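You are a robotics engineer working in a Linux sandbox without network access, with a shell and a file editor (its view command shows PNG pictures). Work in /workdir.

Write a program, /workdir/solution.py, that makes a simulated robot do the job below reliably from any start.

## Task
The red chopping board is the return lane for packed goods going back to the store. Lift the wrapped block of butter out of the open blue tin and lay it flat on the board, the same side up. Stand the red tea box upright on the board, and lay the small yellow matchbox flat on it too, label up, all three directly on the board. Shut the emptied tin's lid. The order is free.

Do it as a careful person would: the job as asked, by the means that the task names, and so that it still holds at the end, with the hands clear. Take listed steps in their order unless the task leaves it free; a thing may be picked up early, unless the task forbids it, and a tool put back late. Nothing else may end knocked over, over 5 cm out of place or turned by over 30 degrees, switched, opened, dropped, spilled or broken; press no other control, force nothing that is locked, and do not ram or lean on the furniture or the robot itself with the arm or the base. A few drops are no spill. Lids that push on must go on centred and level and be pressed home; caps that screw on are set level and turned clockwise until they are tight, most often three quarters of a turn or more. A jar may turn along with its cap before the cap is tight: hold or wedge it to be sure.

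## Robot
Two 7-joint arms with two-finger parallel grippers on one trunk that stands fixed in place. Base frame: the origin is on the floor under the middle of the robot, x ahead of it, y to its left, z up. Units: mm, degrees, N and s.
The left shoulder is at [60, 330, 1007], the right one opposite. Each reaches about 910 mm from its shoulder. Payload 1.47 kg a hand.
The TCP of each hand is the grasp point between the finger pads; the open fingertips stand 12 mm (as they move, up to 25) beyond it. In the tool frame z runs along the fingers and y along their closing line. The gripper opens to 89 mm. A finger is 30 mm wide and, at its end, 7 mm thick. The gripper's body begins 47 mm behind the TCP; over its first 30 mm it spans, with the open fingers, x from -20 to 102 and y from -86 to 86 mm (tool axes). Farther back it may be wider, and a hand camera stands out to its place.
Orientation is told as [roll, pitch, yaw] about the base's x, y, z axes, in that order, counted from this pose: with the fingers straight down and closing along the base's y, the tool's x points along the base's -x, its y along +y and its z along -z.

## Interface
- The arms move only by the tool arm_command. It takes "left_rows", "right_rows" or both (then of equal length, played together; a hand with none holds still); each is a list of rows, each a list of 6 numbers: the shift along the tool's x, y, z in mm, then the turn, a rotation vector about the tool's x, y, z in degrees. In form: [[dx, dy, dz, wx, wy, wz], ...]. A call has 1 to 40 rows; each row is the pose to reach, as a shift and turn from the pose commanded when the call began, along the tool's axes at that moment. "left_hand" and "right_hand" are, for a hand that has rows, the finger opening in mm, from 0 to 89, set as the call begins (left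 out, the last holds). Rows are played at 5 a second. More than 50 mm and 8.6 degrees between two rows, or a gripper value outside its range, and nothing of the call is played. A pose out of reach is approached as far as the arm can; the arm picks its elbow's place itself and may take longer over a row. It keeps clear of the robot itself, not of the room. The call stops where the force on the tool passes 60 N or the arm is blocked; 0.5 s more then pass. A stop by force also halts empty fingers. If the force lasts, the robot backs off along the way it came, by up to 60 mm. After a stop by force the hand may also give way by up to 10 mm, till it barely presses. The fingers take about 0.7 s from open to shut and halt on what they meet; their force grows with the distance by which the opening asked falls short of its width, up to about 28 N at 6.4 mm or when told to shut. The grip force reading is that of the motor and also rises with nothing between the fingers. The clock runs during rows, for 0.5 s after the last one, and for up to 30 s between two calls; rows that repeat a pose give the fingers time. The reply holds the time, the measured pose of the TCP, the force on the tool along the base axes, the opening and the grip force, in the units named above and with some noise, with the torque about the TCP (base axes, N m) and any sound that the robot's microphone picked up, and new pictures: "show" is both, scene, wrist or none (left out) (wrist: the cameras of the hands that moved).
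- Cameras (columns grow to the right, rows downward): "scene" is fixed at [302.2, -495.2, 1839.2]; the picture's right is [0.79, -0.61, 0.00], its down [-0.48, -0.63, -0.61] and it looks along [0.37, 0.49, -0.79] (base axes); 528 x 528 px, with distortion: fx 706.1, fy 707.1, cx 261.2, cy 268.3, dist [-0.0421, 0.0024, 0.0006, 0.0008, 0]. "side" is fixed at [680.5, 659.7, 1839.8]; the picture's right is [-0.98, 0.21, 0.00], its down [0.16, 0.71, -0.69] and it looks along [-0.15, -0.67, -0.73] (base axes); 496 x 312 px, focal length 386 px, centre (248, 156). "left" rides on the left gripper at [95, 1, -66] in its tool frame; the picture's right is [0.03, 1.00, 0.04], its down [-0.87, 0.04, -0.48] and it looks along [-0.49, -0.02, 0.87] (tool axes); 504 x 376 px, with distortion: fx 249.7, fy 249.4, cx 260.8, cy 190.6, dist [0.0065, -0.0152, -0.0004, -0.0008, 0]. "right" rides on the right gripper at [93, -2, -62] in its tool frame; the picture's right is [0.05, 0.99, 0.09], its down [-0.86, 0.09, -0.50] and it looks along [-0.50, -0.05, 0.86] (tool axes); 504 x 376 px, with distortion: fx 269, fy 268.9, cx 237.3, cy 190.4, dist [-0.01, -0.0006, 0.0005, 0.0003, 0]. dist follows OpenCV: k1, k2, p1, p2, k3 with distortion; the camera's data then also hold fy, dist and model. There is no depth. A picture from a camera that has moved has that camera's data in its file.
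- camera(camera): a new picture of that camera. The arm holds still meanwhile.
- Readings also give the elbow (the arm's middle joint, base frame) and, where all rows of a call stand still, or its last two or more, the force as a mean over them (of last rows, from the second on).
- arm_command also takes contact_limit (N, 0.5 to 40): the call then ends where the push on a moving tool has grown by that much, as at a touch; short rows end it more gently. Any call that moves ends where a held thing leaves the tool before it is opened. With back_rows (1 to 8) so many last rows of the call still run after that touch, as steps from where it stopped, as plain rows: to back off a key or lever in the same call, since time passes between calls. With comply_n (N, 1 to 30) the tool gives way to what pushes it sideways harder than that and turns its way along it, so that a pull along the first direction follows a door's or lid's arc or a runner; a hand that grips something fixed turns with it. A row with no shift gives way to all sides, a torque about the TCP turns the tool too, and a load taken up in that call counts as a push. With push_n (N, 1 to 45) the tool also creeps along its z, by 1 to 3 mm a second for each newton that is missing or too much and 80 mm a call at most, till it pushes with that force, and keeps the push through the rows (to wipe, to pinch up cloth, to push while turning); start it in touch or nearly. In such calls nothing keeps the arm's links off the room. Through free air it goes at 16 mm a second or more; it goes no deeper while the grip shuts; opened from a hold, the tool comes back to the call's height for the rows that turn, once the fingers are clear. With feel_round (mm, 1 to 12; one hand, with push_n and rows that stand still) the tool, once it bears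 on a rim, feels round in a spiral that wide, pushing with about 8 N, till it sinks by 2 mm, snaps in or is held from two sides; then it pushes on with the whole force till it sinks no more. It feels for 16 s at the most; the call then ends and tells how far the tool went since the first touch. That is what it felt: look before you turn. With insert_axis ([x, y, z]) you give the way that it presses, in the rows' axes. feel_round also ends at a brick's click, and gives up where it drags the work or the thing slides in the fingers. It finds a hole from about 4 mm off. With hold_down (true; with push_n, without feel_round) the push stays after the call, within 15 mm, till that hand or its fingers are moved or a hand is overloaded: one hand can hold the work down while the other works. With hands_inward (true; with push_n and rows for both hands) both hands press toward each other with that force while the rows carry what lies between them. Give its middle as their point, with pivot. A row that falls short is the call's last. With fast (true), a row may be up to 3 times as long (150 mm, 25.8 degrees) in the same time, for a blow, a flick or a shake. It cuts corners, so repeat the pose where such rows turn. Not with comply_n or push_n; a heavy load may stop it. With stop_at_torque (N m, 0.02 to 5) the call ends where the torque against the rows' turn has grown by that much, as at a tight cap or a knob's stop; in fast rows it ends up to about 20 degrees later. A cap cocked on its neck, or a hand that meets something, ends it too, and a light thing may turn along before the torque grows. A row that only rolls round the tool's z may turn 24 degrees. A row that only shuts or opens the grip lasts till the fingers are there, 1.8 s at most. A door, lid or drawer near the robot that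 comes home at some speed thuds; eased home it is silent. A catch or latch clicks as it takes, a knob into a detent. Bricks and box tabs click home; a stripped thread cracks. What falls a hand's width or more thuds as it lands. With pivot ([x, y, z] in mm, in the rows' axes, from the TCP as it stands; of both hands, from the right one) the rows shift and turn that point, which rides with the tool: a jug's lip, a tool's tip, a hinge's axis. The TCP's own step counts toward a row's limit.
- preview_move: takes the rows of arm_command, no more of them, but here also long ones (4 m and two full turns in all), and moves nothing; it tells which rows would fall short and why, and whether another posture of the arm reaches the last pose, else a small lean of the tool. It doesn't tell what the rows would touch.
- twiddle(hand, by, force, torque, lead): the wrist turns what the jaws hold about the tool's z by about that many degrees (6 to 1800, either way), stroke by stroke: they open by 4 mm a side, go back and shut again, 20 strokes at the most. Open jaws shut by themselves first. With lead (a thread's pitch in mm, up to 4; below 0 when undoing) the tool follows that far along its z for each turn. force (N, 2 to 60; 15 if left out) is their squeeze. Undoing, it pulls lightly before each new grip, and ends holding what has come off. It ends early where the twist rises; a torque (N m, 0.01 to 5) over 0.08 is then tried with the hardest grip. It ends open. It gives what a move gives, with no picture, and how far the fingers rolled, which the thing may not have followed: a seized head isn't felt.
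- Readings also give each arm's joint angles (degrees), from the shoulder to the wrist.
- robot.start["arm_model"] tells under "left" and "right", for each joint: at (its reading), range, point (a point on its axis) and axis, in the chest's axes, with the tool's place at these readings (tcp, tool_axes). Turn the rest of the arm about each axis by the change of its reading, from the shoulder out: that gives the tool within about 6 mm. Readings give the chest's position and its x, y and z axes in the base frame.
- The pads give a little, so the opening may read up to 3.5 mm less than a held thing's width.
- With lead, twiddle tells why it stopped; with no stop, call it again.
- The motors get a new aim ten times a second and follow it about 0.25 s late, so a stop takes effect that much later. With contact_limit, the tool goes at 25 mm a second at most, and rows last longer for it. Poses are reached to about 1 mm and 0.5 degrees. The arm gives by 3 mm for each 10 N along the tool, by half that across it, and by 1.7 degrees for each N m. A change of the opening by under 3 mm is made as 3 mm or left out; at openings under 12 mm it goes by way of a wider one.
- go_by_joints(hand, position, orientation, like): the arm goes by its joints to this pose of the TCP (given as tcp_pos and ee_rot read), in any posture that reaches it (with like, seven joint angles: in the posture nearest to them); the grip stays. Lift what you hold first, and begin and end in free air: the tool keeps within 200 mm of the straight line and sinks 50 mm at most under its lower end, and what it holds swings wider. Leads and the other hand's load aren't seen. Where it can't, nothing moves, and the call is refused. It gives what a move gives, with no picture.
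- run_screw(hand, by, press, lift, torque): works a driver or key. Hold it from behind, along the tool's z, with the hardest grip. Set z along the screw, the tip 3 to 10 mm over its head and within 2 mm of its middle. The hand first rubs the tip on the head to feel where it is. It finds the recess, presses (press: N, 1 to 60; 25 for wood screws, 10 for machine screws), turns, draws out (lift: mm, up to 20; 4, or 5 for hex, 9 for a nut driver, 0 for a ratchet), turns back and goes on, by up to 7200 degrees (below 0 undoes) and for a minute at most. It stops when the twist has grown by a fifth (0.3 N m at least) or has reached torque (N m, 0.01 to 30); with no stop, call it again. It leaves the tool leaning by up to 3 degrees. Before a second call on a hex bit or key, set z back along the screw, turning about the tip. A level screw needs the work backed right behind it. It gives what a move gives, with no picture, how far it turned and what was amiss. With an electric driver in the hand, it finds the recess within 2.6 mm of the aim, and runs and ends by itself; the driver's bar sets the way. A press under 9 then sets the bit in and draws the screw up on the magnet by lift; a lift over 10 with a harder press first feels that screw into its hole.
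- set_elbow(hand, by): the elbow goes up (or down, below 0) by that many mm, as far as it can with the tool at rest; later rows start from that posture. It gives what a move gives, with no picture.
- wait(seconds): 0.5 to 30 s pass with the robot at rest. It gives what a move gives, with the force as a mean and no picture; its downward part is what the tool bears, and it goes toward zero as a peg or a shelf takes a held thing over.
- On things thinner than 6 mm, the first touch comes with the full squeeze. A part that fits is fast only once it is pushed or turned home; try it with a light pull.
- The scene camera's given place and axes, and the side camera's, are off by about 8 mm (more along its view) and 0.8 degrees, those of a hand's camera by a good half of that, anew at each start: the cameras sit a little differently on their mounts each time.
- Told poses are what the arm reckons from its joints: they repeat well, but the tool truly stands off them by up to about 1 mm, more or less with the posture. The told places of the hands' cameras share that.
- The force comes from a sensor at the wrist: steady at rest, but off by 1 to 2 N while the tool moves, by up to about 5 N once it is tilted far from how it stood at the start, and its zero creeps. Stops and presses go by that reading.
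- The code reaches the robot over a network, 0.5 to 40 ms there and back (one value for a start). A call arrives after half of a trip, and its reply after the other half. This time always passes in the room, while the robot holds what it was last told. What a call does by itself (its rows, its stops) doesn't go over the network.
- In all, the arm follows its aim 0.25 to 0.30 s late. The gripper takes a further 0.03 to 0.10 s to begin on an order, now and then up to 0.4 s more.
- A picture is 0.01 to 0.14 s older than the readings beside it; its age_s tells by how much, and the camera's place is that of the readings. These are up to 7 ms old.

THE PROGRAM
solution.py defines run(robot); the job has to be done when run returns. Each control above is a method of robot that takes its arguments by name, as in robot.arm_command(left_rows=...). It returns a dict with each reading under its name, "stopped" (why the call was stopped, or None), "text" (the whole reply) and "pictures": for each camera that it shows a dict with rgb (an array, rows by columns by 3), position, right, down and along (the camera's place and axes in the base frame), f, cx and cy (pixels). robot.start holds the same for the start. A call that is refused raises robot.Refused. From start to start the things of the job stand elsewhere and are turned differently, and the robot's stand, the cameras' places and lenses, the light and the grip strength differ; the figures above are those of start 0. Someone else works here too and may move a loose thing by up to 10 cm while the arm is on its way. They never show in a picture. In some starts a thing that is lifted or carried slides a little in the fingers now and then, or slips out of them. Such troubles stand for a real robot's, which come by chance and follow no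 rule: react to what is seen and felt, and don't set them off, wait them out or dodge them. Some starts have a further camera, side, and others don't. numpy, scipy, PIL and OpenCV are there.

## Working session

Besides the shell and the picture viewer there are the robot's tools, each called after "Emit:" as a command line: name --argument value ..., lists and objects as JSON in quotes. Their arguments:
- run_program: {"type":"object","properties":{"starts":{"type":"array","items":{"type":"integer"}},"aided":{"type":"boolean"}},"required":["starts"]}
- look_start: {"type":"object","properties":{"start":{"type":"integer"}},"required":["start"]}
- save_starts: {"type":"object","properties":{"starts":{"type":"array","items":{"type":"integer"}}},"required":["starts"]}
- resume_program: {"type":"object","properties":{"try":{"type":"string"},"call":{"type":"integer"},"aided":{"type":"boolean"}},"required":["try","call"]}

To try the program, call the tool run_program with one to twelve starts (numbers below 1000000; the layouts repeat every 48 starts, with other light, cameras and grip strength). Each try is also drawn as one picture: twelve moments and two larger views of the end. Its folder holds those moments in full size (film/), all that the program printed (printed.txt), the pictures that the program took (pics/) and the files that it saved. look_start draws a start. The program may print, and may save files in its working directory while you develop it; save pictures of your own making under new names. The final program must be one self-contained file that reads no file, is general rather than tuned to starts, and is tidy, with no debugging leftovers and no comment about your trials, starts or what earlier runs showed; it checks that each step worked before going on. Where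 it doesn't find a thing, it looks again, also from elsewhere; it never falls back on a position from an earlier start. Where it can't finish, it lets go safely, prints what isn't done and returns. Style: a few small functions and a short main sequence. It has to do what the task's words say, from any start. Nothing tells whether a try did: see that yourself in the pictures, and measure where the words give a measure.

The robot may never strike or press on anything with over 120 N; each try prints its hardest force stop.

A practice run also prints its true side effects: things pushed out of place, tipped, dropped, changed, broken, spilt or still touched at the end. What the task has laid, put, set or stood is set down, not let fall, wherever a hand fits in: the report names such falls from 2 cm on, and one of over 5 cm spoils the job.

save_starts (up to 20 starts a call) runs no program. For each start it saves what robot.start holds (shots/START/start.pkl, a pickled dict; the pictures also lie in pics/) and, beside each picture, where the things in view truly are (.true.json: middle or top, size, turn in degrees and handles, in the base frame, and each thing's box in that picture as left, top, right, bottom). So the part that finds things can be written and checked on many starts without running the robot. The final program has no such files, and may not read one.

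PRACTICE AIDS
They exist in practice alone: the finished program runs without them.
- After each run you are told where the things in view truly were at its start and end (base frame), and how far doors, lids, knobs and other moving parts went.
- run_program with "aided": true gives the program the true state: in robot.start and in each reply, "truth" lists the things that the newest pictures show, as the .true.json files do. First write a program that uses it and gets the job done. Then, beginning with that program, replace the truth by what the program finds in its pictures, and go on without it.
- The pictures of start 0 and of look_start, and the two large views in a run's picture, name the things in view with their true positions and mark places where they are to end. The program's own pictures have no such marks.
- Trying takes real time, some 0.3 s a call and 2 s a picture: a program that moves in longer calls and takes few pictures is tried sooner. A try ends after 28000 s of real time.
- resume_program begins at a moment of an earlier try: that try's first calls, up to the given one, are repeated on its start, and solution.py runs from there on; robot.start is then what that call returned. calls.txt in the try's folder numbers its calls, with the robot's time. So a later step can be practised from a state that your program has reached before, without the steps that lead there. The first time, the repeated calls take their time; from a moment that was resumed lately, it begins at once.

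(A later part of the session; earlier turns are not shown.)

```bash
cd /workdir; sed -n 1000,1320p dev/clean.py; cat dev/aid.py dev/w1.py
```

```text
        before = shifted(touch, -15 * direction(tin.yaw))
        ways = np.stack([shifted(before, 90 * UP), before, touch, carried(touch, tin, home)], 1)
        way = arm.best_way(ways, OPEN, world.obstacles("tin", "lid", "butter"), 5, -pitch)[2]
        arm.travel(way[0], world.obstacles())
        if arm.feel(way[1]) > 5:
            raise Trouble("the hand met something before the tin")
        arm.move(*way[2:], speed=6)
        note_tin_at(world, home)
        arm.move(backed(arm.pose, 60))
    raise Trouble("the tin did not go back to its place")


# ---------------------------------------------------------------- the butter in the tin
# The hand fits round the butter only when it lies along a diagonal of the tin,
# so a fingertip first pushes it there. A place of the butter is (x, y, turn in radians) in the
# axes of the tin, and points in those axes are complex numbers.

BUTTER, INSIDE = np.divide(SIZES["butter"][:2], 2), np.divide(SIZES["tin"][:2], 2) - WALL
SHIFTS = np.arange(-66, 67)
DIPS = [(46, 6.8), (-46, 6.8), (0, 6.8), (0, 14)]  # finger and depth
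TIP_FRICTION, WALL_FRICTION, GYRATION = 0.2, 0.4, 54


def butter_in_tin(world):
    return bool(abs(world.things["tin"].local(world.things["butter"].centre))[:2].max() < 70)


def round_butter(world):
    """The obstacles round the butter. The lid counts as thick, so that no part of the hand gets behind it."""
    lid = world.things["lid"]
    return world.obstacles("butter") + [replace(lid, centre=lid.point(-6, 0, 46)).grown(12, 0, 96)]


def awkwardness(places):
    """Below 0.5 where the fingers get round the butter with ease."""
    askew = abs(wrap(np.degrees(places[..., 2]), 180)) - 38
    return np.hypot(np.hypot(places[..., 0], places[..., 1]) / 32, askew / 13)


def depths(places, points):
    """The points in the axes of the butter, and how deep they lie under its ends and its sides."""
    local = (points - (places[..., :1] + 1j * places[..., 1:2])) * np.exp(-1j * places[..., 2:])
    return local, BUTTER[0] - abs(local.real), BUTTER[1] - abs(local.imag)


def shove(lever, normal, depth, drag, friction):
    """How the butter gives way to a contact that reaches that deep into it and drags along it."""
    lever, depth, drag = lever / normal / GYRATION, depth.clip(0), (drag / normal).imag
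    a, b = -lever.imag, lever.real
    rub = ((1 + a * a) * drag - a * b * depth) / np.maximum((1 + b * b) * depth - a * b * drag, 1e-6)
    rub = rub.clip(-friction, friction)
    push = depth / np.maximum(1 + a * (a + b * rub), 0.5)
    shift = push * (1 + 1j * rub) * normal
    return np.stack([shift.real, shift.imag, push * (a + b * rub) / GYRATION], -1)


def slide(places, points, step):
    """Where the butter gets to after a small step of the fingertip's points, and how far it is jammed."""
    each, moved = np.arange(len(places)), np.zeros_like(places)
    for _ in range(3):
        now = places + moved
        local, end, side = depths(now, points)
        deepest, turn = (each, np.minimum(end, side).argmax(1)), np.exp(1j * now[:, 2])
        local, end, side = local[deepest], end[deepest], side[deepest]
        normal = -np.where(end < side, np.copysign(1, local.real), 1j * np.copysign(1, local.imag))
        contacts = [(local * turn, normal * turn, np.minimum(end, side), step, TIP_FRICTION)]
        for axis, unit in enumerate((1, 1j)):
            out = np.copysign(1, now[:, axis]) * unit
            corner = (np.copysign(BUTTER[0], (out / turn).real) + 1j * np.copysign(BUTTER[1], (out / turn).imag)) * turn
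            contacts.append((corner, -out, abs(now[:, axis]) + (corner / out).real - INSIDE[axis], 0, WALL_FRICTION))
        for lever, normal, depth, drag, friction in contacts:
            slip = drag - moved[:, 0] - 1j * (moved[:, 1] + moved[:, 2] * lever)
            moved += shove(lever, normal, depth, slip, friction)
    return places + moved, np.minimum(end, side)


def roll_out(places, tips, count=16):
    """The places along strokes, given by the fingertip's points at both ends, up to any jam."""
    step, found, free = (tips[:, 1] - tips[:, 0]) / count, [places], np.ones(len(places), bool)
    for number in range(1, count + 1):
        places, jam = slide(found[-1], tips[:, 0] + number * step, step[:, 0])
        free &= jam < 1.2
        found.append(np.where(free[:, None], places, found[-1]))
    return np.stack(found[1:], 1)


def dip(finger, depth, roll, heading):
    """Dips a finger below the butter's top in the middle of the tin. Returns the hand's pose, points round the
    dipped part, and which of the SHIFTS along x and along y keep the hand off the walls and the open lid.

    A finger is given as the opening with the sign of its side, or as 0 for both, shut.
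    """
    pose, shape = make_pose(0 * UP, roll, 0, heading), hand_shape(abs(finger))
    points, own = shape @ tool_axes(pose).T, shape[:, 1] * finger >= 0
    lowest = points[own, 2].min()
    pose[:3] = np.r_[-points[own & (shape[:, 2] > 22), :2].mean(0), abs(roll) / 8 - depth - lowest]
    points += pose[:3]
    wet = points[own & (points[:, 2] < 0.8)] @ [1, 1j, 0]
    corners = wet[(wet[:, None] * np.exp(-1j * np.radians(heading + np.arange(45, 360, 90)))).real.argmax(0)]
    outline = np.r_[corners, (corners + np.roll(corners, 1)) / 2]
    height = points[:, 2] - (SIZES["tin"][2] - FLOOR - SIZES["butter"][2])
    free = np.array([abs(abs(np.unique(points[height < 3, axis].round()) + SHIFTS[:, None]) - wall).min(1) > 4.6
                     for axis, wall in enumerate(INSIDE + WALL / 2)])
    free[0] &= SHIFTS + (points[:, 0] - 0.15 * height.clip(0, 130))[height > 0].max() < INSIDE[0] - 1
    return pose, outline, free


@lru_cache(None)
def strokes():
    """Many strokes that keep off the tin: the opening, and at both ends the pose and the dipped part's outline."""
    found = []
    for (finger, depth), heading in product(DIPS, range(0, 360, 10)):
        poses, outlines, free = map(np.array, zip(*(dip(finger, depth, roll, heading) for roll in range(-28, 29, 7))))
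        rolls = rng.integers(len(poses), size=(6000, 2))
        rolls = rolls[free.any(2).all(1)[rolls].all(1)]
        wishes = rng.uniform(-1, 1, (len(rolls), 2, 2)) * [[66], [45]]
        spots = (abs(wishes.cumsum(1)[..., None] - SHIFTS) + 999 * ~free[rolls]).argmin(-1)
        roll, x, y = np.int32(np.linspace(*np.dstack([rolls, spots]).swapaxes(0, 1), 9).round()).T
        shifts = SHIFTS[spots] @ [1, 1j]
        other = shifts[:, 0] + 1j * finger * np.exp(1j * np.radians(heading))  # an idle finger stays outside
        usable = (free[roll, 0, x] & free[roll, 1, y]).all(1) & (abs(abs(np.diff(shifts)[:, 0]) - 40) < 28)
        usable &= (finger == 0) | (abs(other.real) > INSIDE[0]) | (abs(other.imag) > INSIDE[1])
        found.append((np.full(usable.sum(), abs(finger)), (poses[rolls] + SHIFTS[spots] @ np.eye(6)[:2])[usable],
                      (outlines[rolls] + shifts[..., None])[usable]))
    return [np.concatenate(part) for part in zip(*found)]


def plan_push(place, tips):
    """The stroke, and the share of it, that begins the best series of up to four pushes."""
    places, costs, firsts, best = place[None], np.zeros(1), None, (np.inf, None)
    for _ in range(4):
        state, stroke = rng.integers((len(places), len(tips)), size=(200000, 2)).T
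        gap = -np.minimum(*depths(places[state], tips[stroke, 0])[1:]).max(1)
        state, stroke = np.unique(np.c_[state, stroke][(gap > 3.5) & (gap < 18)], axis=0).T
        ends = roll_out(places[state], tips[stroke])
        push, step = np.nonzero(abs((ends - places[state, None]) / [4, 4, 0.07]).max(-1) > 1)
        if len(push) == 0:
            break
        firsts = np.c_[stroke[push], (step + 1) / ends.shape[1]] if firsts is None else firsts[state[push]]
        places = ends[push, step]
        costs = costs[state[push]] + 0.2 + 0.08 * awkwardness(places)
        order = np.argsort(costs + awkwardness(places).clip(0.45), kind="stable")
        best = min(best, (costs[order[0]] + 2 * max(awkwardness(places[order[0]]), 0.45), tuple(firsts[order[0]])))
        if best[0] < costs.min() + 1.3:
            break
        distinct = order[np.sort(np.unique(np.round(places[order] / [5, 5, 0.1]), axis=0, return_index=True)[1])[:100]]
        places, costs, firsts = places[distinct], costs[distinct], firsts[distinct]
    if best[1] is None:
        raise Trouble("no finger gets down beside the butter")
    return int(best[1][0]), best[1][1]


def choose_push(world, arm, blocked):
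    """The opening and the way for the next push. It does not begin near any of the blocked poses."""
    tin, butter = world.things["tin"], world.things["butter"]
    openings, ends, tips = strokes()
    ends = arm.unwound(carried(ends, Box((tin.centre[2] - butter.top) * UP, 0, tin.size), tin))
    usable = arm.slack(np.concatenate([ends, shifted(ends, 85 * UP)], 1)).min(1) > 3
    for pose in blocked:
        usable &= (abs(ends[:, 0] - pose) > [4, 4, 4, 5, 5, 15]).any(1)
    for opening in np.unique(openings):
        shape, some = hand_shape(opening), usable & (openings == opening)
        usable[some] = is_clear(ends[some], shape[::20], world.obstacles("tin", "lid", "butter"), 15)
        usable[some] &= is_clear(ends[some, :1], shape[shape[:, 2] > 10], [butter.grown(4, 4, 0)], 0.5)
    index, share = plan_push(np.r_[tin.local(butter.centre)[:2], np.radians(butter.yaw - tin.yaw)], tips[usable])
    start, end = ends[usable][index]
    return int(openings[usable][index]), np.linspace(start, start + share * (end - start), 10)


def push_butter(world, arm, opening, way):
    """Dips a finger beside the butter and pushes it. Returns whether the finger got down."""
    arm.travel(shifted(way[0], UP * 85), world.obstacles(), opening)
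    down = arm.feel(way[0]) < 3.5
    if down:
        way = shifted(way, (arm.pose[2] - way[0, 2] + 0.5) * bool(world.readings["stopped"]) * UP)
        arm.move(*way[1:], speed=4)
        arm.move(way[-2])
    arm.rise(85)
    return down


def butter_ways(world, arm, opening, margin):
    """Yields ways on which the fingers go down round the butter and swing it to the middle of the tin.

    The knuckles stay near the middle all along, so at first the hand leans toward the butter.
    """
    tin, butter, obstacles = world.things["tin"], world.things["butter"], round_butter(world)
    along, depth, twist, x, y = grid(range(-9, 10, 3), (10, 12, 15, 19), (0, -2, 2), range(-6, 7, 3), range(-6, 7, 3))
    heading = tin.yaw + 180 + wrap(butter.yaw - tin.yaw, 180) + twist
    tips = butter.point(along, 0, butter.size[2] / 2 - depth)
    lean = (tips - tin.point(x, y)) @ [1, 1j, 0] / np.exp(1j * np.radians(heading))
    roll, pitch = np.degrees(-lean.imag / 75), np.degrees(lean.real / 75)
    swing = lean.imag[:, None] * direction(heading - 90)
    ways = from_above(tips_at(tips, roll, pitch, heading, opening), 105)
    held = Box(butter.centre + swing, heading, butter.size)
    fits = (inset(held, tin) > WALL - 2) & (depth > 4 + abs(lean.imag) * opening / 150)
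    cost = abs(along) + abs(twist) + np.hypot(x, y) / 2 - depth / 2
    for _, index, way in arm.clear_ways(ways[fits], opening, obstacles + [butter], margin, cost[fits]):
        upright = tips_at((tips + swing)[fits][index], 0, *way[1, 4:], opening)
        if arm.slack(upright) > 0 and clearance(upright, hand_shape(opening), obstacles) > margin:
            yield *way, upright


def reach_round_butter(world, arm):
    """Brings the fingers round the butter. Returns whether there was room for that."""
    for margin, opening in product((4.5, 3), (68, 64)):
        for above, round_it, upright in butter_ways(world, arm, opening, margin):
            arm.travel(above, world.obstacles(), opening)
            if arm.feel(round_it) > 4:
                raise Trouble("the hand met something on its way to the butter")
            arm.move(upright, speed=4)
            return True
    return False


def lift_butter(world):
    """Makes room round the butter and lifts it out of the tin. Returns the arm and the pose of its hold."""
    arm, opened, blocked = tin_arm(world), False, []
    for _ in range(25):
        tin = inspect_tin(world, arm)
        world.tin_home = world.tin_home or tin
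        if tin.offset(place := work_place(world, arm)) > (45 if place is world.tin_home else 25):
            drag_tin(world, arm, place)
        elif not opened or world.things["lid"].pitch < 93:
            open_lid(world, arm)
            opened = True
        elif reach_round_butter(world, arm):
            world.butter_lifted = True
            return arm, lift(world, arm, "butter", tin.size[2] + 25)
        else:
            opening, way = choose_push(world, arm, blocked)
            if not push_butter(world, arm, opening, way):
                blocked.append(way[0])
    raise Trouble("the fingers find no room round the butter")


# ---------------------------------------------------------------- the job

def touch_board(world):
    """Finds the height of the counter by touching the board."""
    board = world.things["board"]
    y, turn = grid(range(-120, 121, 20), range(-60, 61, 20))
    ways = from_above(tips_at(board.point(-65, y, 6), 0, 35, board.yaw + turn, OPEN), 70)
    arm, way = best_arm(world, ways, world.obstacles("board", "counter"), 35, abs(y) / 20 + abs(turn) / 5)
    arm.travel(way[0], world.obstacles(), OPEN)
    if not 1 < arm.feel(shifted(way[1], -25 * UP), limit=4) < 55:
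        raise Trouble("the hand did not find the top of the board")
    lowest = (arm.pose[2] + hand_shape(OPEN) @ tool_axes(arm.pose)[2]).min()
    world.counter = lowest - board.size[2]
    arm.rise(70)
    world.locate_all()


def clear_hands(world):
    """Sets down whatever is held, lets go and parks both hands."""
    for arm in world.arms:
        with suppress(Trouble, world.robot.Refused):
            if arm.holds():
                arm.feel(shifted(arm.pose, (world.counter + 25 - arm.pose[2]) * UP))
            if arm.load is not None or arm.read("gripper_force") > 5 and arm.read("grip_width") > 1:
                arm.grip(min(OPEN, int(arm.read("grip_width")) + 16))
            arm.load = None
            lack = world.counter + 165 - arm.pose[2]
            if lack > 5 or clearance(arm.pose, hand_shape(arm.opening), world.obstacles()) < 15:
                arm.retreat(np.clip(lack, 50, 100))
        with suppress(Trouble, world.robot.Refused):
            arm.park()


def attempt(world, step, *arguments):
    """Does a step; after trouble it clears the hands, looks round and tries again."""
    for _ in range(6):
        try:
            step(world, *arguments)
            return True
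        except (Trouble, world.robot.Refused) as trouble:
            print(f"{step.__name__}: {trouble}")
            clear_hands(world)
            with suppress(Trouble):
                world.survey()
    return False


def carrying_order(world):
    """The tall tea box goes first, unless it would then stand nearer to the matchbox than it does now."""
    board, tea_box, matchbox = (world.things[name] for name in ("board", "tea box", "matchbox"))
    later = board.point(-40, lane(world, "tea box"))
    now, then = np.linalg.norm(([tea_box.centre, later] - matchbox.centre)[:, :2], axis=1)
    return ["matchbox", "tea box", "butter"] if then < min(now, 200) else ["tea box", "matchbox", "butter"]


def left_undone(world):
    undone = [f"the {name} is not on the board" for name in GOODS if not on_board(world, name)]
    if world.lid_limit:
        undone.append("the lid is not shut")
    if world.tin_home and np.linalg.norm(world.things["tin"].centre - world.tin_home.centre) > 40:
        undone.append("the tin is not back in its place")
    return undone


def run(robot):
    world = World(robot)
    if not (attempt(world, World.survey) and attempt(world, touch_board)):
        print("Nothing is done: the things were not found.")
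        return
    for _ in range(2):
        for name in carrying_order(world):
            attempt(world, bring_to_board, name)
        if world.lid_limit and not butter_in_tin(world):
            attempt(world, shut_lid)
        attempt(world, push_tin_back)
        clear_hands(world)
        attempt(world, World.survey)
        clear_hands(world)
        if not left_undone(world):
            print("Done.")
            return
    print("Not done:", "; ".join(left_undone(world)))

# ======== practice aid: truth instead of vision, logging
import pickle
np.set_printoptions(precision=1,suppress=True,linewidth=200)
class Spy:
    def __init__(s,robot): s.r=robot; s.start=robot.start; s.Refused=robot.Refused; s.K={}; s.log=[]; s.moves=[]; s.n=0; s.last=robot.start; s.note(robot.start,'start')
    def note(s,r,n):
        for t in r.get('truth',[]) or []: s.K[t['name']]=t
        for c,p in (r.get('pictures') or {}).items(): s.log.append((n,c,dict(p,rgb=cv2.imencode('.jpg',np.array(p['rgb']),[1,98,cv2.IMWRITE_JPEG_SAMPLING_FACTOR,cv2.IMWRITE_JPEG_SAMPLING_FACTOR_444])[1]),r.get('truth'),dict(s.K),{k:v for k,v in s.last.items() if k.startswith(('left_','right_'))}))
        if r.get('heard'): say('   heard',r['heard'])
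    def __getattr__(s,n):
        def f(**kw):
            r=getattr(s.r,n)(**kw); s.n+=1; s.note(r,n)
            if 'left_tcp_pos' in r: s.last=r; s.moves.append((s.n,{k:v for k,v in r.items() if k not in('pictures','text','truth')}))
            return r
        return f
    def fresh(s):
        for c in ('scene','side','right','left'):
            tr=s.r.camera(camera=c).get('truth',[]) or []
            for t in tr: s.K[t['name']]=t
            if {'butter','pantry tin lid'}<={t['name'] for t in tr}: return
        print('stale')
    def box(s,name):
        if name in('tin','lid'):
            L=s.K['pantry tin lid']; yaw=float(bearing(np.array(L['axis']))-90); tin=Box(np.array(L['pivot'])-65*direction(yaw)-52*UP,yaw,SIZES['tin'],name="tin")
            return tin if name=='tin' else lid_box(tin,L['now'])
        t=s.K.get({'board':'chopping board','cup':'mate cup'}.get(name,name))
        if t is None: return None
        return Box(np.array(t['centre'],float),wrap(t['yaw'],180),SIZES[name])
    def rel(s,tag=''):
        tin,b=s.box('tin'),s.box('butter')
        print(tag,'butter',tin.local(b.centre)[:2],'%.0f'%wrap(b.yaw-tin.yaw,180),'tin',tin.centre[:2],'%.0f'%tin.yaw,'lid %.0f'%s.box('lid').pitch)

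# ---- logging of the vision against the truth
LOG=open('trace.txt','w')
def say(*a): print(*a,file=LOG,flush=True)
_loc=World.locate
def _locate(s,name,views,*k):
    try: d=_loc(s,name,views,*k)
    except Trouble: say('   see %s FAILED %.2f'%(name,_last[0])); raise
    b=s.things[name]; t=s.robot.box(name) if s.robot.K else None; o='   see %s #%d s%.2f moved %.0f'%(name,len(s.robot.log)-1,_last[0],d)
    if t is not None:
        e=np.linalg.norm((b.centre-t.centre)[:2]); o+=' err %s %.1f'%(b.centre-t.centre,wrap(b.yaw-t.yaw,180))
        if name=='tin': o+=' lid %.0f/%.0f'%(s.things['lid'].pitch,s.robot.box('lid').pitch)
        if e>8 or abs(wrap(b.yaw-t.yaw,180))>8: o+=' BAD'
    if name=='butter' and butter_in_tin(s): o+=' rel %s %.0f'%(s.things['tin'].local(b.centre)[:2],wrap(b.yaw-s.things['tin'].yaw,180))
    say(o); return d
World.locate=_locate
_con=consensus; _last=[0]
def consensus(*a):
    r=_con(*a); _last[0]=r[1]; return r
_fc=find_cup
def find_cup(w,v):
    r=_fc(w,v); say('   cup',r and r.centre,'%.2f'%getattr(w,'cupvotes',0)); return r
def _tr(f):
    def g(*a,**k):
        if a[0].robot.n>MAXCALLS: raise SystemExit('too long')
        r=f(*a,**k)
        if f.__name__!='reach_round_butter' or r: say(f.__name__+('_x' if f.__name__=='push_butter' and not r else ''),*[x.name if isinstance(x,Arm) else x for x in a if isinstance(x,(str,Arm))],'t=%.0f call %d'%(a[0].readings['time_s'],a[0].robot.n))
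        return r
    g.__name__=f.__name__; return g
for _n in 'touch_board pick_up put_down drag_tin open_lid push_butter reach_round_butter fold_lid lower_lid press_lid lift_butter shut_lid push_tin_back clear_hands'.split():
    if _n in globals(): globals()[_n]=_tr(globals()[_n])
_co=close_on
def close_on(w,arm,name):
    try: return _co(w,arm,name)
    finally: say('   grip',name,arm.opening,arm.read('grip_width'),arm.read('gripper_force'))
MAXCALLS=600
_run=run
def run(robot):
    spy=Spy(robot)
    try: _run(spy)
    finally: pickle.dump(spy.log,open('log.pkl','wb')); pickle.dump(spy.moves,open('moves.pkl','wb')); print('t=%.0f calls %d'%(spy.last['time_s'],spy.n))
```

Emit:
run_program --starts '[164,149,172,173,174,175,176,177,178,179,192,193]' --aided true

```text
start 164: the program ran to its end; ended at 549 s after 266 calls; force stops 0; side effects: none; picture: runs/101_start164/film.png
truly, at the start (base frame, mm): butter middle [640.0, -231.0, 931.0], turned 135.0 degrees; chopping board middle [760.0, 88.0, 915.0], turned 167.0 degrees; tea box middle [517.0, 13.0, 969.0], turned 92.0 degrees; matchbox middle [721.0, 413.0, 917.0], turned -99.0 degrees; pantry tin lid middle [725.0, -230.0, 1075.0], turned to 97.6 degrees (shut 0.0, open 105.0); pantry tin middle [649.0, -236.0, 959.0], turned -85.0 degrees
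truly, at the end (base frame, mm): 
truly, parts that move: pantry tin lid turns from 0 (shut) to 105 (open) degrees: 97.6 at the start, -0 to 101.6 on the way, -0 at the end; matchbox tray slides from 0 (shut) to 38 (open) mm: 0 at the start, 0 to 0 on the way, 0 at the end; gas cooker oven knob turns from 0 (shut) to 210 (open) degrees: 0 at the start, 0 to 0 on the way, 0 at the end
bring_to_board: the fingers did not get round the tea box
bring_to_board: stopped in row 8 (left hand): the held thing left the tool; the commanded pose is now the measured one
Done.
t=549 calls 266

start 149: the program ran to its end; ended at 457 s after 207 calls; force stops 1, the hardest at 60 N; side effects: none; picture: runs/101_start149/film.png
truly, at the start (base frame, mm): butter middle [664.0, -237.0, 914.0], turned 175.0 degrees; chopping board middle [730.0, 104.0, 898.0], turned 176.0 degrees; tea box middle [495.0, -176.0, 952.0], turned -80.0 degrees; matchbox middle [528.0, 365.0, 900.0], turned -7.0 degrees; pantry tin lid middle [712.0, -222.0, 1058.0], turned to 78.1 degrees (shut 0.0, open 105.0); matchbox tray middle [528.0, 365.0, 897.0], slid to 0.0 (shut 0.0, open 38.0)
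truly, at the end (base frame, mm): 
truly, parts that move: pantry tin lid turns from 0 (shut) to 105 (open) degrees: 78.1 at the start, -0 to 105 on the way, -0 at the end; matchbox tray slides from 0 (shut) to 38 (open) mm: 0 at the start, 0 to 0 on the way, 0 at the end
Done.
t=457 calls 207

start 172: the program ran to its end; ended at 529 s after 240 calls; force stops 0; side effects: none; picture: runs/101_start172/film.png
truly, at the start (base frame, mm): butter middle [699.0, -257.0, 921.0], turned -66.0 degrees; chopping board middle [752.0, 104.0, 905.0], turned -178.0 degrees; tea box middle [563.0, -48.0, 959.0], turned -96.0 degrees; matchbox middle [517.0, 82.0, 907.0], turned 1.0 degrees; pantry tin lid middle [749.0, -231.0, 1067.0], turned to 85.0 degrees (shut 0.0, open 105.0); matchbox tray middle [517.0, 82.0, 905.0], slid to 0.0 (shut 0.0, open 38.0)
truly, at the end (base frame, mm): 
truly, parts that move: pantry tin lid turns from 0 (shut) to 105 (open) degrees: 85 at the start, -0 to 105 on the way, -0 at the end; matchbox tray slides from 0 (shut) to 38 (open) mm: 0 at the start, 0 to 0 on the way, 0 at the end
bring_to_board: the tea box is not to be seen
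Done.
t=529 calls 240

start 173: the program ran to its end; ended at 550 s after 255 calls; force stops 0; side effects: none; picture: runs/101_start173/film.png
truly, at the start (base frame, mm): butter middle [768.0, -213.0, 927.0], turned -59.0 degrees; chopping board middle [823.0, 91.0, 911.0], turned 161.0 degrees; tea box middle [572.0, -87.0, 965.0], turned -137.0 degrees; matchbox middle [612.0, 51.0, 913.0], turned 32.0 degrees; pantry tin lid middle [828.0, -229.0, 1072.0], turned to 80.7 degrees (shut 0.0, open 105.0)
truly, at the end (base frame, mm): butter middle [755.0, 7.0, 935.0], turned 160.0 degrees; chopping board middle [823.0, 91.0, 911.0], turned 161.0 degrees; tea box middle [844.0, 212.0, 977.0], turned 160.0 degrees; matchbox middle [784.0, 90.0, 925.0], turned -19.0 degrees; pantry tin lid middle [761.0, -228.0, 1009.0], turned to -0.0 degrees (shut 0.0, open 105.0); mate cup middle [645.0, 461.0, 952.0], turned -166.0 degrees
truly, parts that move: pantry tin lid turns from 0 (shut) to 105 (open) degrees: 80.7 at the start, -0 to 104 on the way, -0 at the end; matchbox tray slides from 0 (shut) to 38 (open) mm: 0 at the start, 0 to 0 on the way, 0 at the end; gas cooker oven knob turns from 0 (shut) to 210 (open) degrees: 0 at the start, 0 to 0 on the way, 0 at the end
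bring_to_board: the fingers did not get round the butter
Done.
t=550 calls 255

start 174: the program ran to its end; ended at 614 s after 303 calls; force stops 1, the hardest at 60 N; side effects: butter broken; picture: runs/101_start174/film.png
truly, at the start (base frame, mm): butter middle [756.0, -269.0, 922.0], turned 9.0 degrees; chopping board middle [793.0, 55.0, 906.0], turned -179.0 degrees; tea box middle [581.0, 5.0, 960.0], turned 105.0 degrees; matchbox middle [551.0, 216.0, 908.0], turned -127.0 degrees; pantry tin lid middle [830.0, -282.0, 1067.0], turned to 96.5 degrees (shut 0.0, open 105.0); matchbox tray middle [551.0, 216.0, 905.0], slid to 0.0 (shut 0.0, open 38.0)
truly, at the end (base frame, mm): butter middle [759.0, -40.0, 930.0], turned -178.0 degrees; chopping board middle [794.0, 55.0, 906.0], turned -179.0 degrees; tea box middle [765.0, 184.0, 972.0], turned -179.0 degrees; matchbox middle [752.0, 49.0, 920.0], turned 167.0 degrees; pantry tin lid middle [746.0, -279.0, 1004.0], turned to -0.0 degrees (shut 0.0, open 105.0); mate cup middle [637.0, 365.0, 947.0], turned -120.0 degrees; kettle lid middle [621.0, 599.0, 1050.0], turned 157.0 degrees; stove kettle middle [636.0, 621.0, 1019.0], turned -123.0 degrees; gas cooker oven knob middle [407.0, 517.0, 834.0], turned to -0.0 degrees (shut 0.0, open 210.0); pantry tin middle [747.0, -279.0, 950.0], turned -92.0 degrees
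truly, parts that move: pantry tin lid turns from 0 (shut) to 105 (open) degrees: 96.5 at the start, -0 to 105 on the way, -0 at the end; matchbox tray slides from 0 (shut) to 38 (open) mm: 0 at the start, 0 to 0 on the way, 0 at the end; gas cooker oven knob turns from 0 (shut) to 210 (open) degrees: -0 at the start, -0 to -0 on the way, -0 at the end; gas cooker small ring knob turns from 0 (shut) to 160 (open) degrees: 0 at the start, 0 to 0 on the way, 0 at the end
bring_to_board: the butter did not come along
bring_to_board: stopped in row 6 (right hand): the held thing left the tool; the commanded pose is now the measured one
Done.
t=614 calls 303

start 175: the program ran to its end; ended at 495 s after 225 calls; force stops 0; side effects: none; picture: runs/101_start175/film.png
truly, at the start (base frame, mm): 
truly, at the end (base frame, mm): 
truly, parts that move: pantry tin lid turns from 0 (shut) to 105 (open) degrees: 79.7 at the start, -0 to 105 on the way, -0 at the end; matchbox tray slides from 0 (shut) to 38 (open) mm: 0 at the start, 0 to 0 on the way, 0 at the end; gas cooker oven knob turns from 0 (shut) to 210 (open) degrees: -0 at the start, -0 to -0 on the way, -0 at the end
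Done.
t=495 calls 225

start 176: the program ran to its end; ended at 431 s after 201 calls; force stops 0; side effects: none; picture: runs/101_start176/film.png
truly, at the start (base frame, mm): butter middle [684.0, -106.0, 915.0], turned 133.0 degrees; chopping board middle [722.0, 245.0, 899.0], turned -177.0 degrees; tea box middle [532.0, -50.0, 953.0], turned 101.0 degrees; matchbox middle [399.0, 516.0, 901.0], turned -49.0 degrees; pantry tin lid middle [746.0, -85.0, 1061.0], turned to 85.0 degrees (shut 0.0, open 105.0); pantry tin middle [684.0, -90.0, 943.0], turned -85.0 degrees
truly, at the end (base frame, mm): butter middle [693.0, 136.0, 923.0], turned -177.0 degrees; chopping board middle [724.0, 244.0, 899.0], turned -177.0 degrees; tea box middle [695.0, 362.0, 965.0], turned -176.0 degrees; matchbox middle [686.0, 226.0, 913.0], turned 3.0 degrees; pantry tin lid middle [665.0, -93.0, 998.0], turned to -0.0 degrees (shut 0.0, open 105.0); mate cup middle [512.0, 519.0, 941.0], turned 174.0 degrees; coffee cup middle [765.0, 397.0, 1388.0], turned -143.0 degrees; matchbox tray middle [686.0, 226.0, 911.0], slid to 0.0 (shut 0.0, open 38.0)
truly, parts that move: pantry tin lid turns from 0 (shut) to 105 (open) degrees: 85 at the start, -0 to 101.3 on the way, -0 at the end; matchbox tray slides from 0 (shut) to 38 (open) mm: 0 at the start, 0 to 0 on the way, 0 at the end; gas cooker oven knob turns from 0 (shut) to 210 (open) degrees: 0 at the start, 0 to 0 on the way, 0 at the end; gas cooker small ring knob turns from 0 (shut) to 160 (open) degrees: 0 at the start, 0 to 0 on the way, 0 at the end; gas cooker third ring knob turns from 0 (shut) to 160 (open) degrees: 0 at the start, 0 to 0 on the way, 0 at the end
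Done.
t=431 calls 201

start 177: the program ran to its end; ended at 556 s after 255 calls; force stops 0; side effects: none; picture: runs/101_start177/film.png
truly, at the start (base frame, mm): butter middle [728.0, -135.0, 920.0], turned 0.0 degrees; chopping board middle [677.0, 252.0, 904.0], turned -7.0 degrees; tea box middle [590.0, -48.0, 958.0], turned -96.0 degrees; matchbox middle [445.0, 466.0, 906.0], turned 122.0 degrees; pantry tin lid middle [795.0, -138.0, 1066.0], turned to 85.0 degrees (shut 0.0, open 105.0)
truly, at the end (base frame, mm): butter middle [621.0, 143.0, 928.0], turned 172.0 degrees; chopping board middle [678.0, 252.0, 904.0], turned -7.0 degrees; tea box middle [664.0, 376.0, 970.0], turned -7.0 degrees; matchbox middle [632.0, 245.0, 918.0], turned 83.0 degrees; pantry tin lid middle [719.0, -149.0, 1003.0], turned to -0.0 degrees (shut 0.0, open 105.0); mate cup middle [525.0, 533.0, 946.0], turned -146.0 degrees; matchbox tray middle [632.0, 245.0, 916.0], slid to 0.0 (shut 0.0, open 38.0); coffee cup middle [786.0, 354.0, 1393.0], turned -143.0 degrees
truly, parts that move: pantry tin lid turns from 0 (shut) to 105 (open) degrees: 85 at the start, -0 to 103 on the way, -0 at the end; matchbox tray slides from 0 (shut) to 38 (open) mm: 0 at the start, 0 to 0 on the way, 0 at the end; gas cooker oven knob turns from 0 (shut) to 210 (open) degrees: -0 at the start, -0 to -0 on the way, -0 at the end; gas cooker small ring knob turns from 0 (shut) to 160 (open) degrees: 0 at the start, 0 to 0 on the way, 0 at the end; gas cooker third ring knob turns from 0 (shut) to 160 (open) degrees: -0 at the start, -0 to -0 on the way, -0 at the end
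bring_to_board: the butter did not come along
Done.
t=556 calls 255

start 178: the program ran to its end; ended at 488 s after 226 calls; force stops 0; side effects: none; picture: runs/101_start178/film.png
truly, at the start (base frame, mm): butter middle [669.0, -189.0, 924.0], turned -175.0 degrees; chopping board middle [752.0, 123.0, 908.0], turned -180.0 degrees; tea box middle [495.0, 17.0, 962.0], turned -160.0 degrees; matchbox middle [510.0, 336.0, 910.0], turned 40.0 degrees; pantry tin lid middle [743.0, -168.0, 1069.0], turned to 98.3 degrees (shut 0.0, open 105.0)
truly, at the end (base frame, mm): 
truly, parts that move: pantry tin lid turns from 0 (shut) to 105 (open) degrees: 98.3 at the start, -0 to 104.8 on the way, -0 at the end; matchbox tray slides from 0 (shut) to 38 (open) mm: 0 at the start, 0 to 0 on the way, 0 at the end
Done.
t=488 calls 226

start 179: the program ran to its end; ended at 483 s after 217 calls; force stops 0; side effects: none; picture: runs/101_start179/film.png
truly, at the start (base frame, mm): butter middle [737.0, -137.0, 925.0], turned -102.0 degrees; chopping board middle [761.0, 165.0, 909.0], turned -167.0 degrees; tea box middle [500.0, 221.0, 963.0], turned 108.0 degrees; matchbox middle [504.0, 380.0, 911.0], turned -29.0 degrees; pantry tin lid middle [829.0, -131.0, 1070.0], turned to 97.7 degrees (shut 0.0, open 105.0); matchbox tray middle [504.0, 380.0, 908.0], slid to 0.0 (shut 0.0, open 38.0)
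truly, at the end (base frame, mm): butter middle [747.0, 51.0, 933.0], turned -167.0 degrees; chopping board middle [761.0, 165.0, 909.0], turned -167.0 degrees; tea box middle [711.0, 274.0, 975.0], turned 13.0 degrees; matchbox middle [726.0, 139.0, 923.0], turned -107.0 degrees; pantry tin lid middle [740.0, -144.0, 1007.0], turned to -0.0 degrees (shut 0.0, open 105.0); mate cup middle [556.0, 462.0, 950.0], turned 127.0 degrees; coffee cup middle [813.0, 332.0, 1398.0], turned -145.0 degrees
truly, parts that move: pantry tin lid turns from 0 (shut) to 105 (open) degrees: 97.7 at the start, -0 to 102.5 on the way, -0 at the end; matchbox tray slides from 0 (shut) to 38 (open) mm: 0 at the start, 0 to 0 on the way, 0 at the end; gas cooker oven knob turns from 0 (shut) to 210 (open) degrees: -0 at the start, -0 to -0 on the way, -0 at the end; gas cooker small ring knob turns from 0 (shut) to 160 (open) degrees: -0 at the start, -0 to -0 on the way, -0 at the end
Done.
t=483 calls 217

start 192: the program ran to its end; ended at 451 s after 209 calls; force stops 0; side effects: none; picture: runs/101_start192/film.png
truly, at the start (base frame, mm): butter middle [696.0, -201.0, 924.0], turned 56.0 degrees; chopping board middle [757.0, 155.0, 908.0], turned 172.0 degrees; tea box middle [519.0, -134.0, 962.0], turned 106.0 degrees; matchbox middle [497.0, 220.0, 910.0], turned -96.0 degrees; pantry tin lid middle [763.0, -198.0, 1069.0], turned to 88.6 degrees (shut 0.0, open 105.0); matchbox tray middle [497.0, 220.0, 907.0], slid to 0.0 (shut 0.0, open 38.0)
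truly, at the end (base frame, mm): 
truly, parts that move: pantry tin lid turns from 0 (shut) to 105 (open) degrees: 88.6 at the start, -0 to 101.9 on the way, -0 at the end; matchbox tray slides from 0 (shut) to 38 (open) mm: 0 at the start, 0 to 0 on the way, 0 at the end
Done.
t=451 calls 209

start 193: the program ran to its end; ended at 526 s after 232 calls; force stops 0; side effects: none; picture: runs/101_start193/film.png
truly, at the start (base frame, mm): butter middle [641.0, 362.0, 920.0], turned -125.0 degrees; chopping board middle [440.0, 660.0, 904.0], turned -143.0 degrees; tea box middle [483.0, 286.0, 958.0], turned -167.0 degrees; matchbox middle [234.0, 808.0, 906.0], turned -82.0 degrees; pantry tin lid middle [678.0, 441.0, 1063.0], turned to 103.7 degrees (shut 0.0, open 105.0); painted jug middle [579.0, -671.0, 1016.0], turned -146.0 degrees
truly, at the end (base frame, mm): 
truly, parts that move: pantry tin lid turns from 0 (shut) to 105 (open) degrees: 103.7 at the start, -0 to 105 on the way, -0 at the end; matchbox tray slides from 0 (shut) to 38 (open) mm: 0 at the start, 0 to 0 on the way, 0 at the end
Done.
t=526 calls 232
```

```bash
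cd /workdir; grep -v "see \(tin\|board\|tea box\|matchbox\)" runs/101_start174/trace.txt | head -80; cat dev/mv.py
```

```text
   cup [635.8 370.8 947.5] 0.00
   see butter FAILED 0.42
   cup [635.8 370.8 947.1] 0.00
   see butter #11 s0.65 moved 15 err [-0.5  6.5 -0.4] -7.2 rel [-4.9 10.2] 4
touch_board t=54 call 21
   grip tea box 67 68.8 7.8
pick_up tea box t=85 call 35
put_down left tea box t=96 call 41
   grip matchbox 35 38.0 16.8
pick_up matchbox t=123 call 57
put_down left matchbox t=135 call 64
   see butter #18 s1.18 moved 10 err [-1.1  1.9 -0.4] -1.3 rel [-0.6 11.1] 10
drag_tin right t=159 call 74
   see butter #19 s1.22 moved 8 err [-0.7  2.1 -0.4] -0.1 rel [-2.5 15.1] 12
open_lid right t=177 call 83
   see butter #20 s1.24 moved 1 err [-0.7  1.7 -0.4] 0.4 rel [-2.3 14.9] 13
push_butter right t=208 call 94
   see butter #21 s1.05 moved 33 err [-0.6  2.6 -0.4] -0.5 rel [ 4.9 -3.1] 23
push_butter right t=240 call 105
   see butter #22 s1.07 moved 27 err [-0.9  1.7 -0.4] -0.9 rel [-3.1 10.6] 35
reach_round_butter right t=264 call 114
   grip butter 47 48.8 8.8
lift_butter t=283 call 127
   see butter #23 s1.20 moved 1 err [-1.1  1.1 -0.4] 0.4
put_down right butter t=301 call 135
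   see butter #24 s1.23 moved 1 err [-1.1  1.6 -0.4] 0.7
   see butter #25 s0.72 moved 1 err [-1.   1.5 -0.4] 0.1
   grip butter 47 48.8 8.5
clear_hands t=340 call 160
   cup [634.  371.4 947.1] 0.00
   see butter #33 s1.25 moved 4 err [ 1.3  4.6 -0.4] 0.8
   see butter #34 s1.22 moved 4 err [-0.5  1.1 -0.4] 0.3
   see butter #35 s0.73 moved 1 err [-0.5  1.  -0.4] -0.5
   grip butter 47 48.3 7.5
pick_up butter t=407 call 196
clear_hands t=419 call 203
   cup [635.3 373.5 947.1] 0.00
   see butter #43 s1.20 moved 10 err [-3.2  4.2 -0.4] 0.4
   see butter #44 s1.19 moved 4 err [-1.1  0.8 -0.4] 0.6
   see butter #45 s0.72 moved 1 err [-0.9  1.6 -0.4] 0.7
   grip butter 45 47.6 10.2
pick_up butter t=497 call 246
   see butter #46 s1.12 moved 2 err [-0.8  0.4 -0.4] 0.4
put_down right butter t=509 call 253
fold_lid right t=540 call 268
lower_lid right t=550 call 272
   heard click
press_lid right t=573 call 282
shut_lid t=577 call 285
push_tin_back t=579 call 287
clear_hands t=582 call 288
   cup [636.1 372.  947.1] 0.00
   see butter #58 s1.22 moved 5 err [-1.4  5.4 -0.4] 0.6
clear_hands t=614 call 303
import pickle,numpy as np,sys
np.set_printoptions(precision=1,suppress=True,linewidth=220)
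d,h,a,b=sys.argv[1:5]
for k,r in pickle.load(open(f'/workdir/runs/{d}/moves.pkl','rb')):
    if int(a)<=k<=int(b): print(k,'%.1f'%r['time_s'],*[np.array(r[f'{h}_{x}']) for x in('tcp_pos','ee_rot','ft_force','grip_width','gripper_force')],(r.get('stopped') or '')[28:70],r.get('heard') or '')
```

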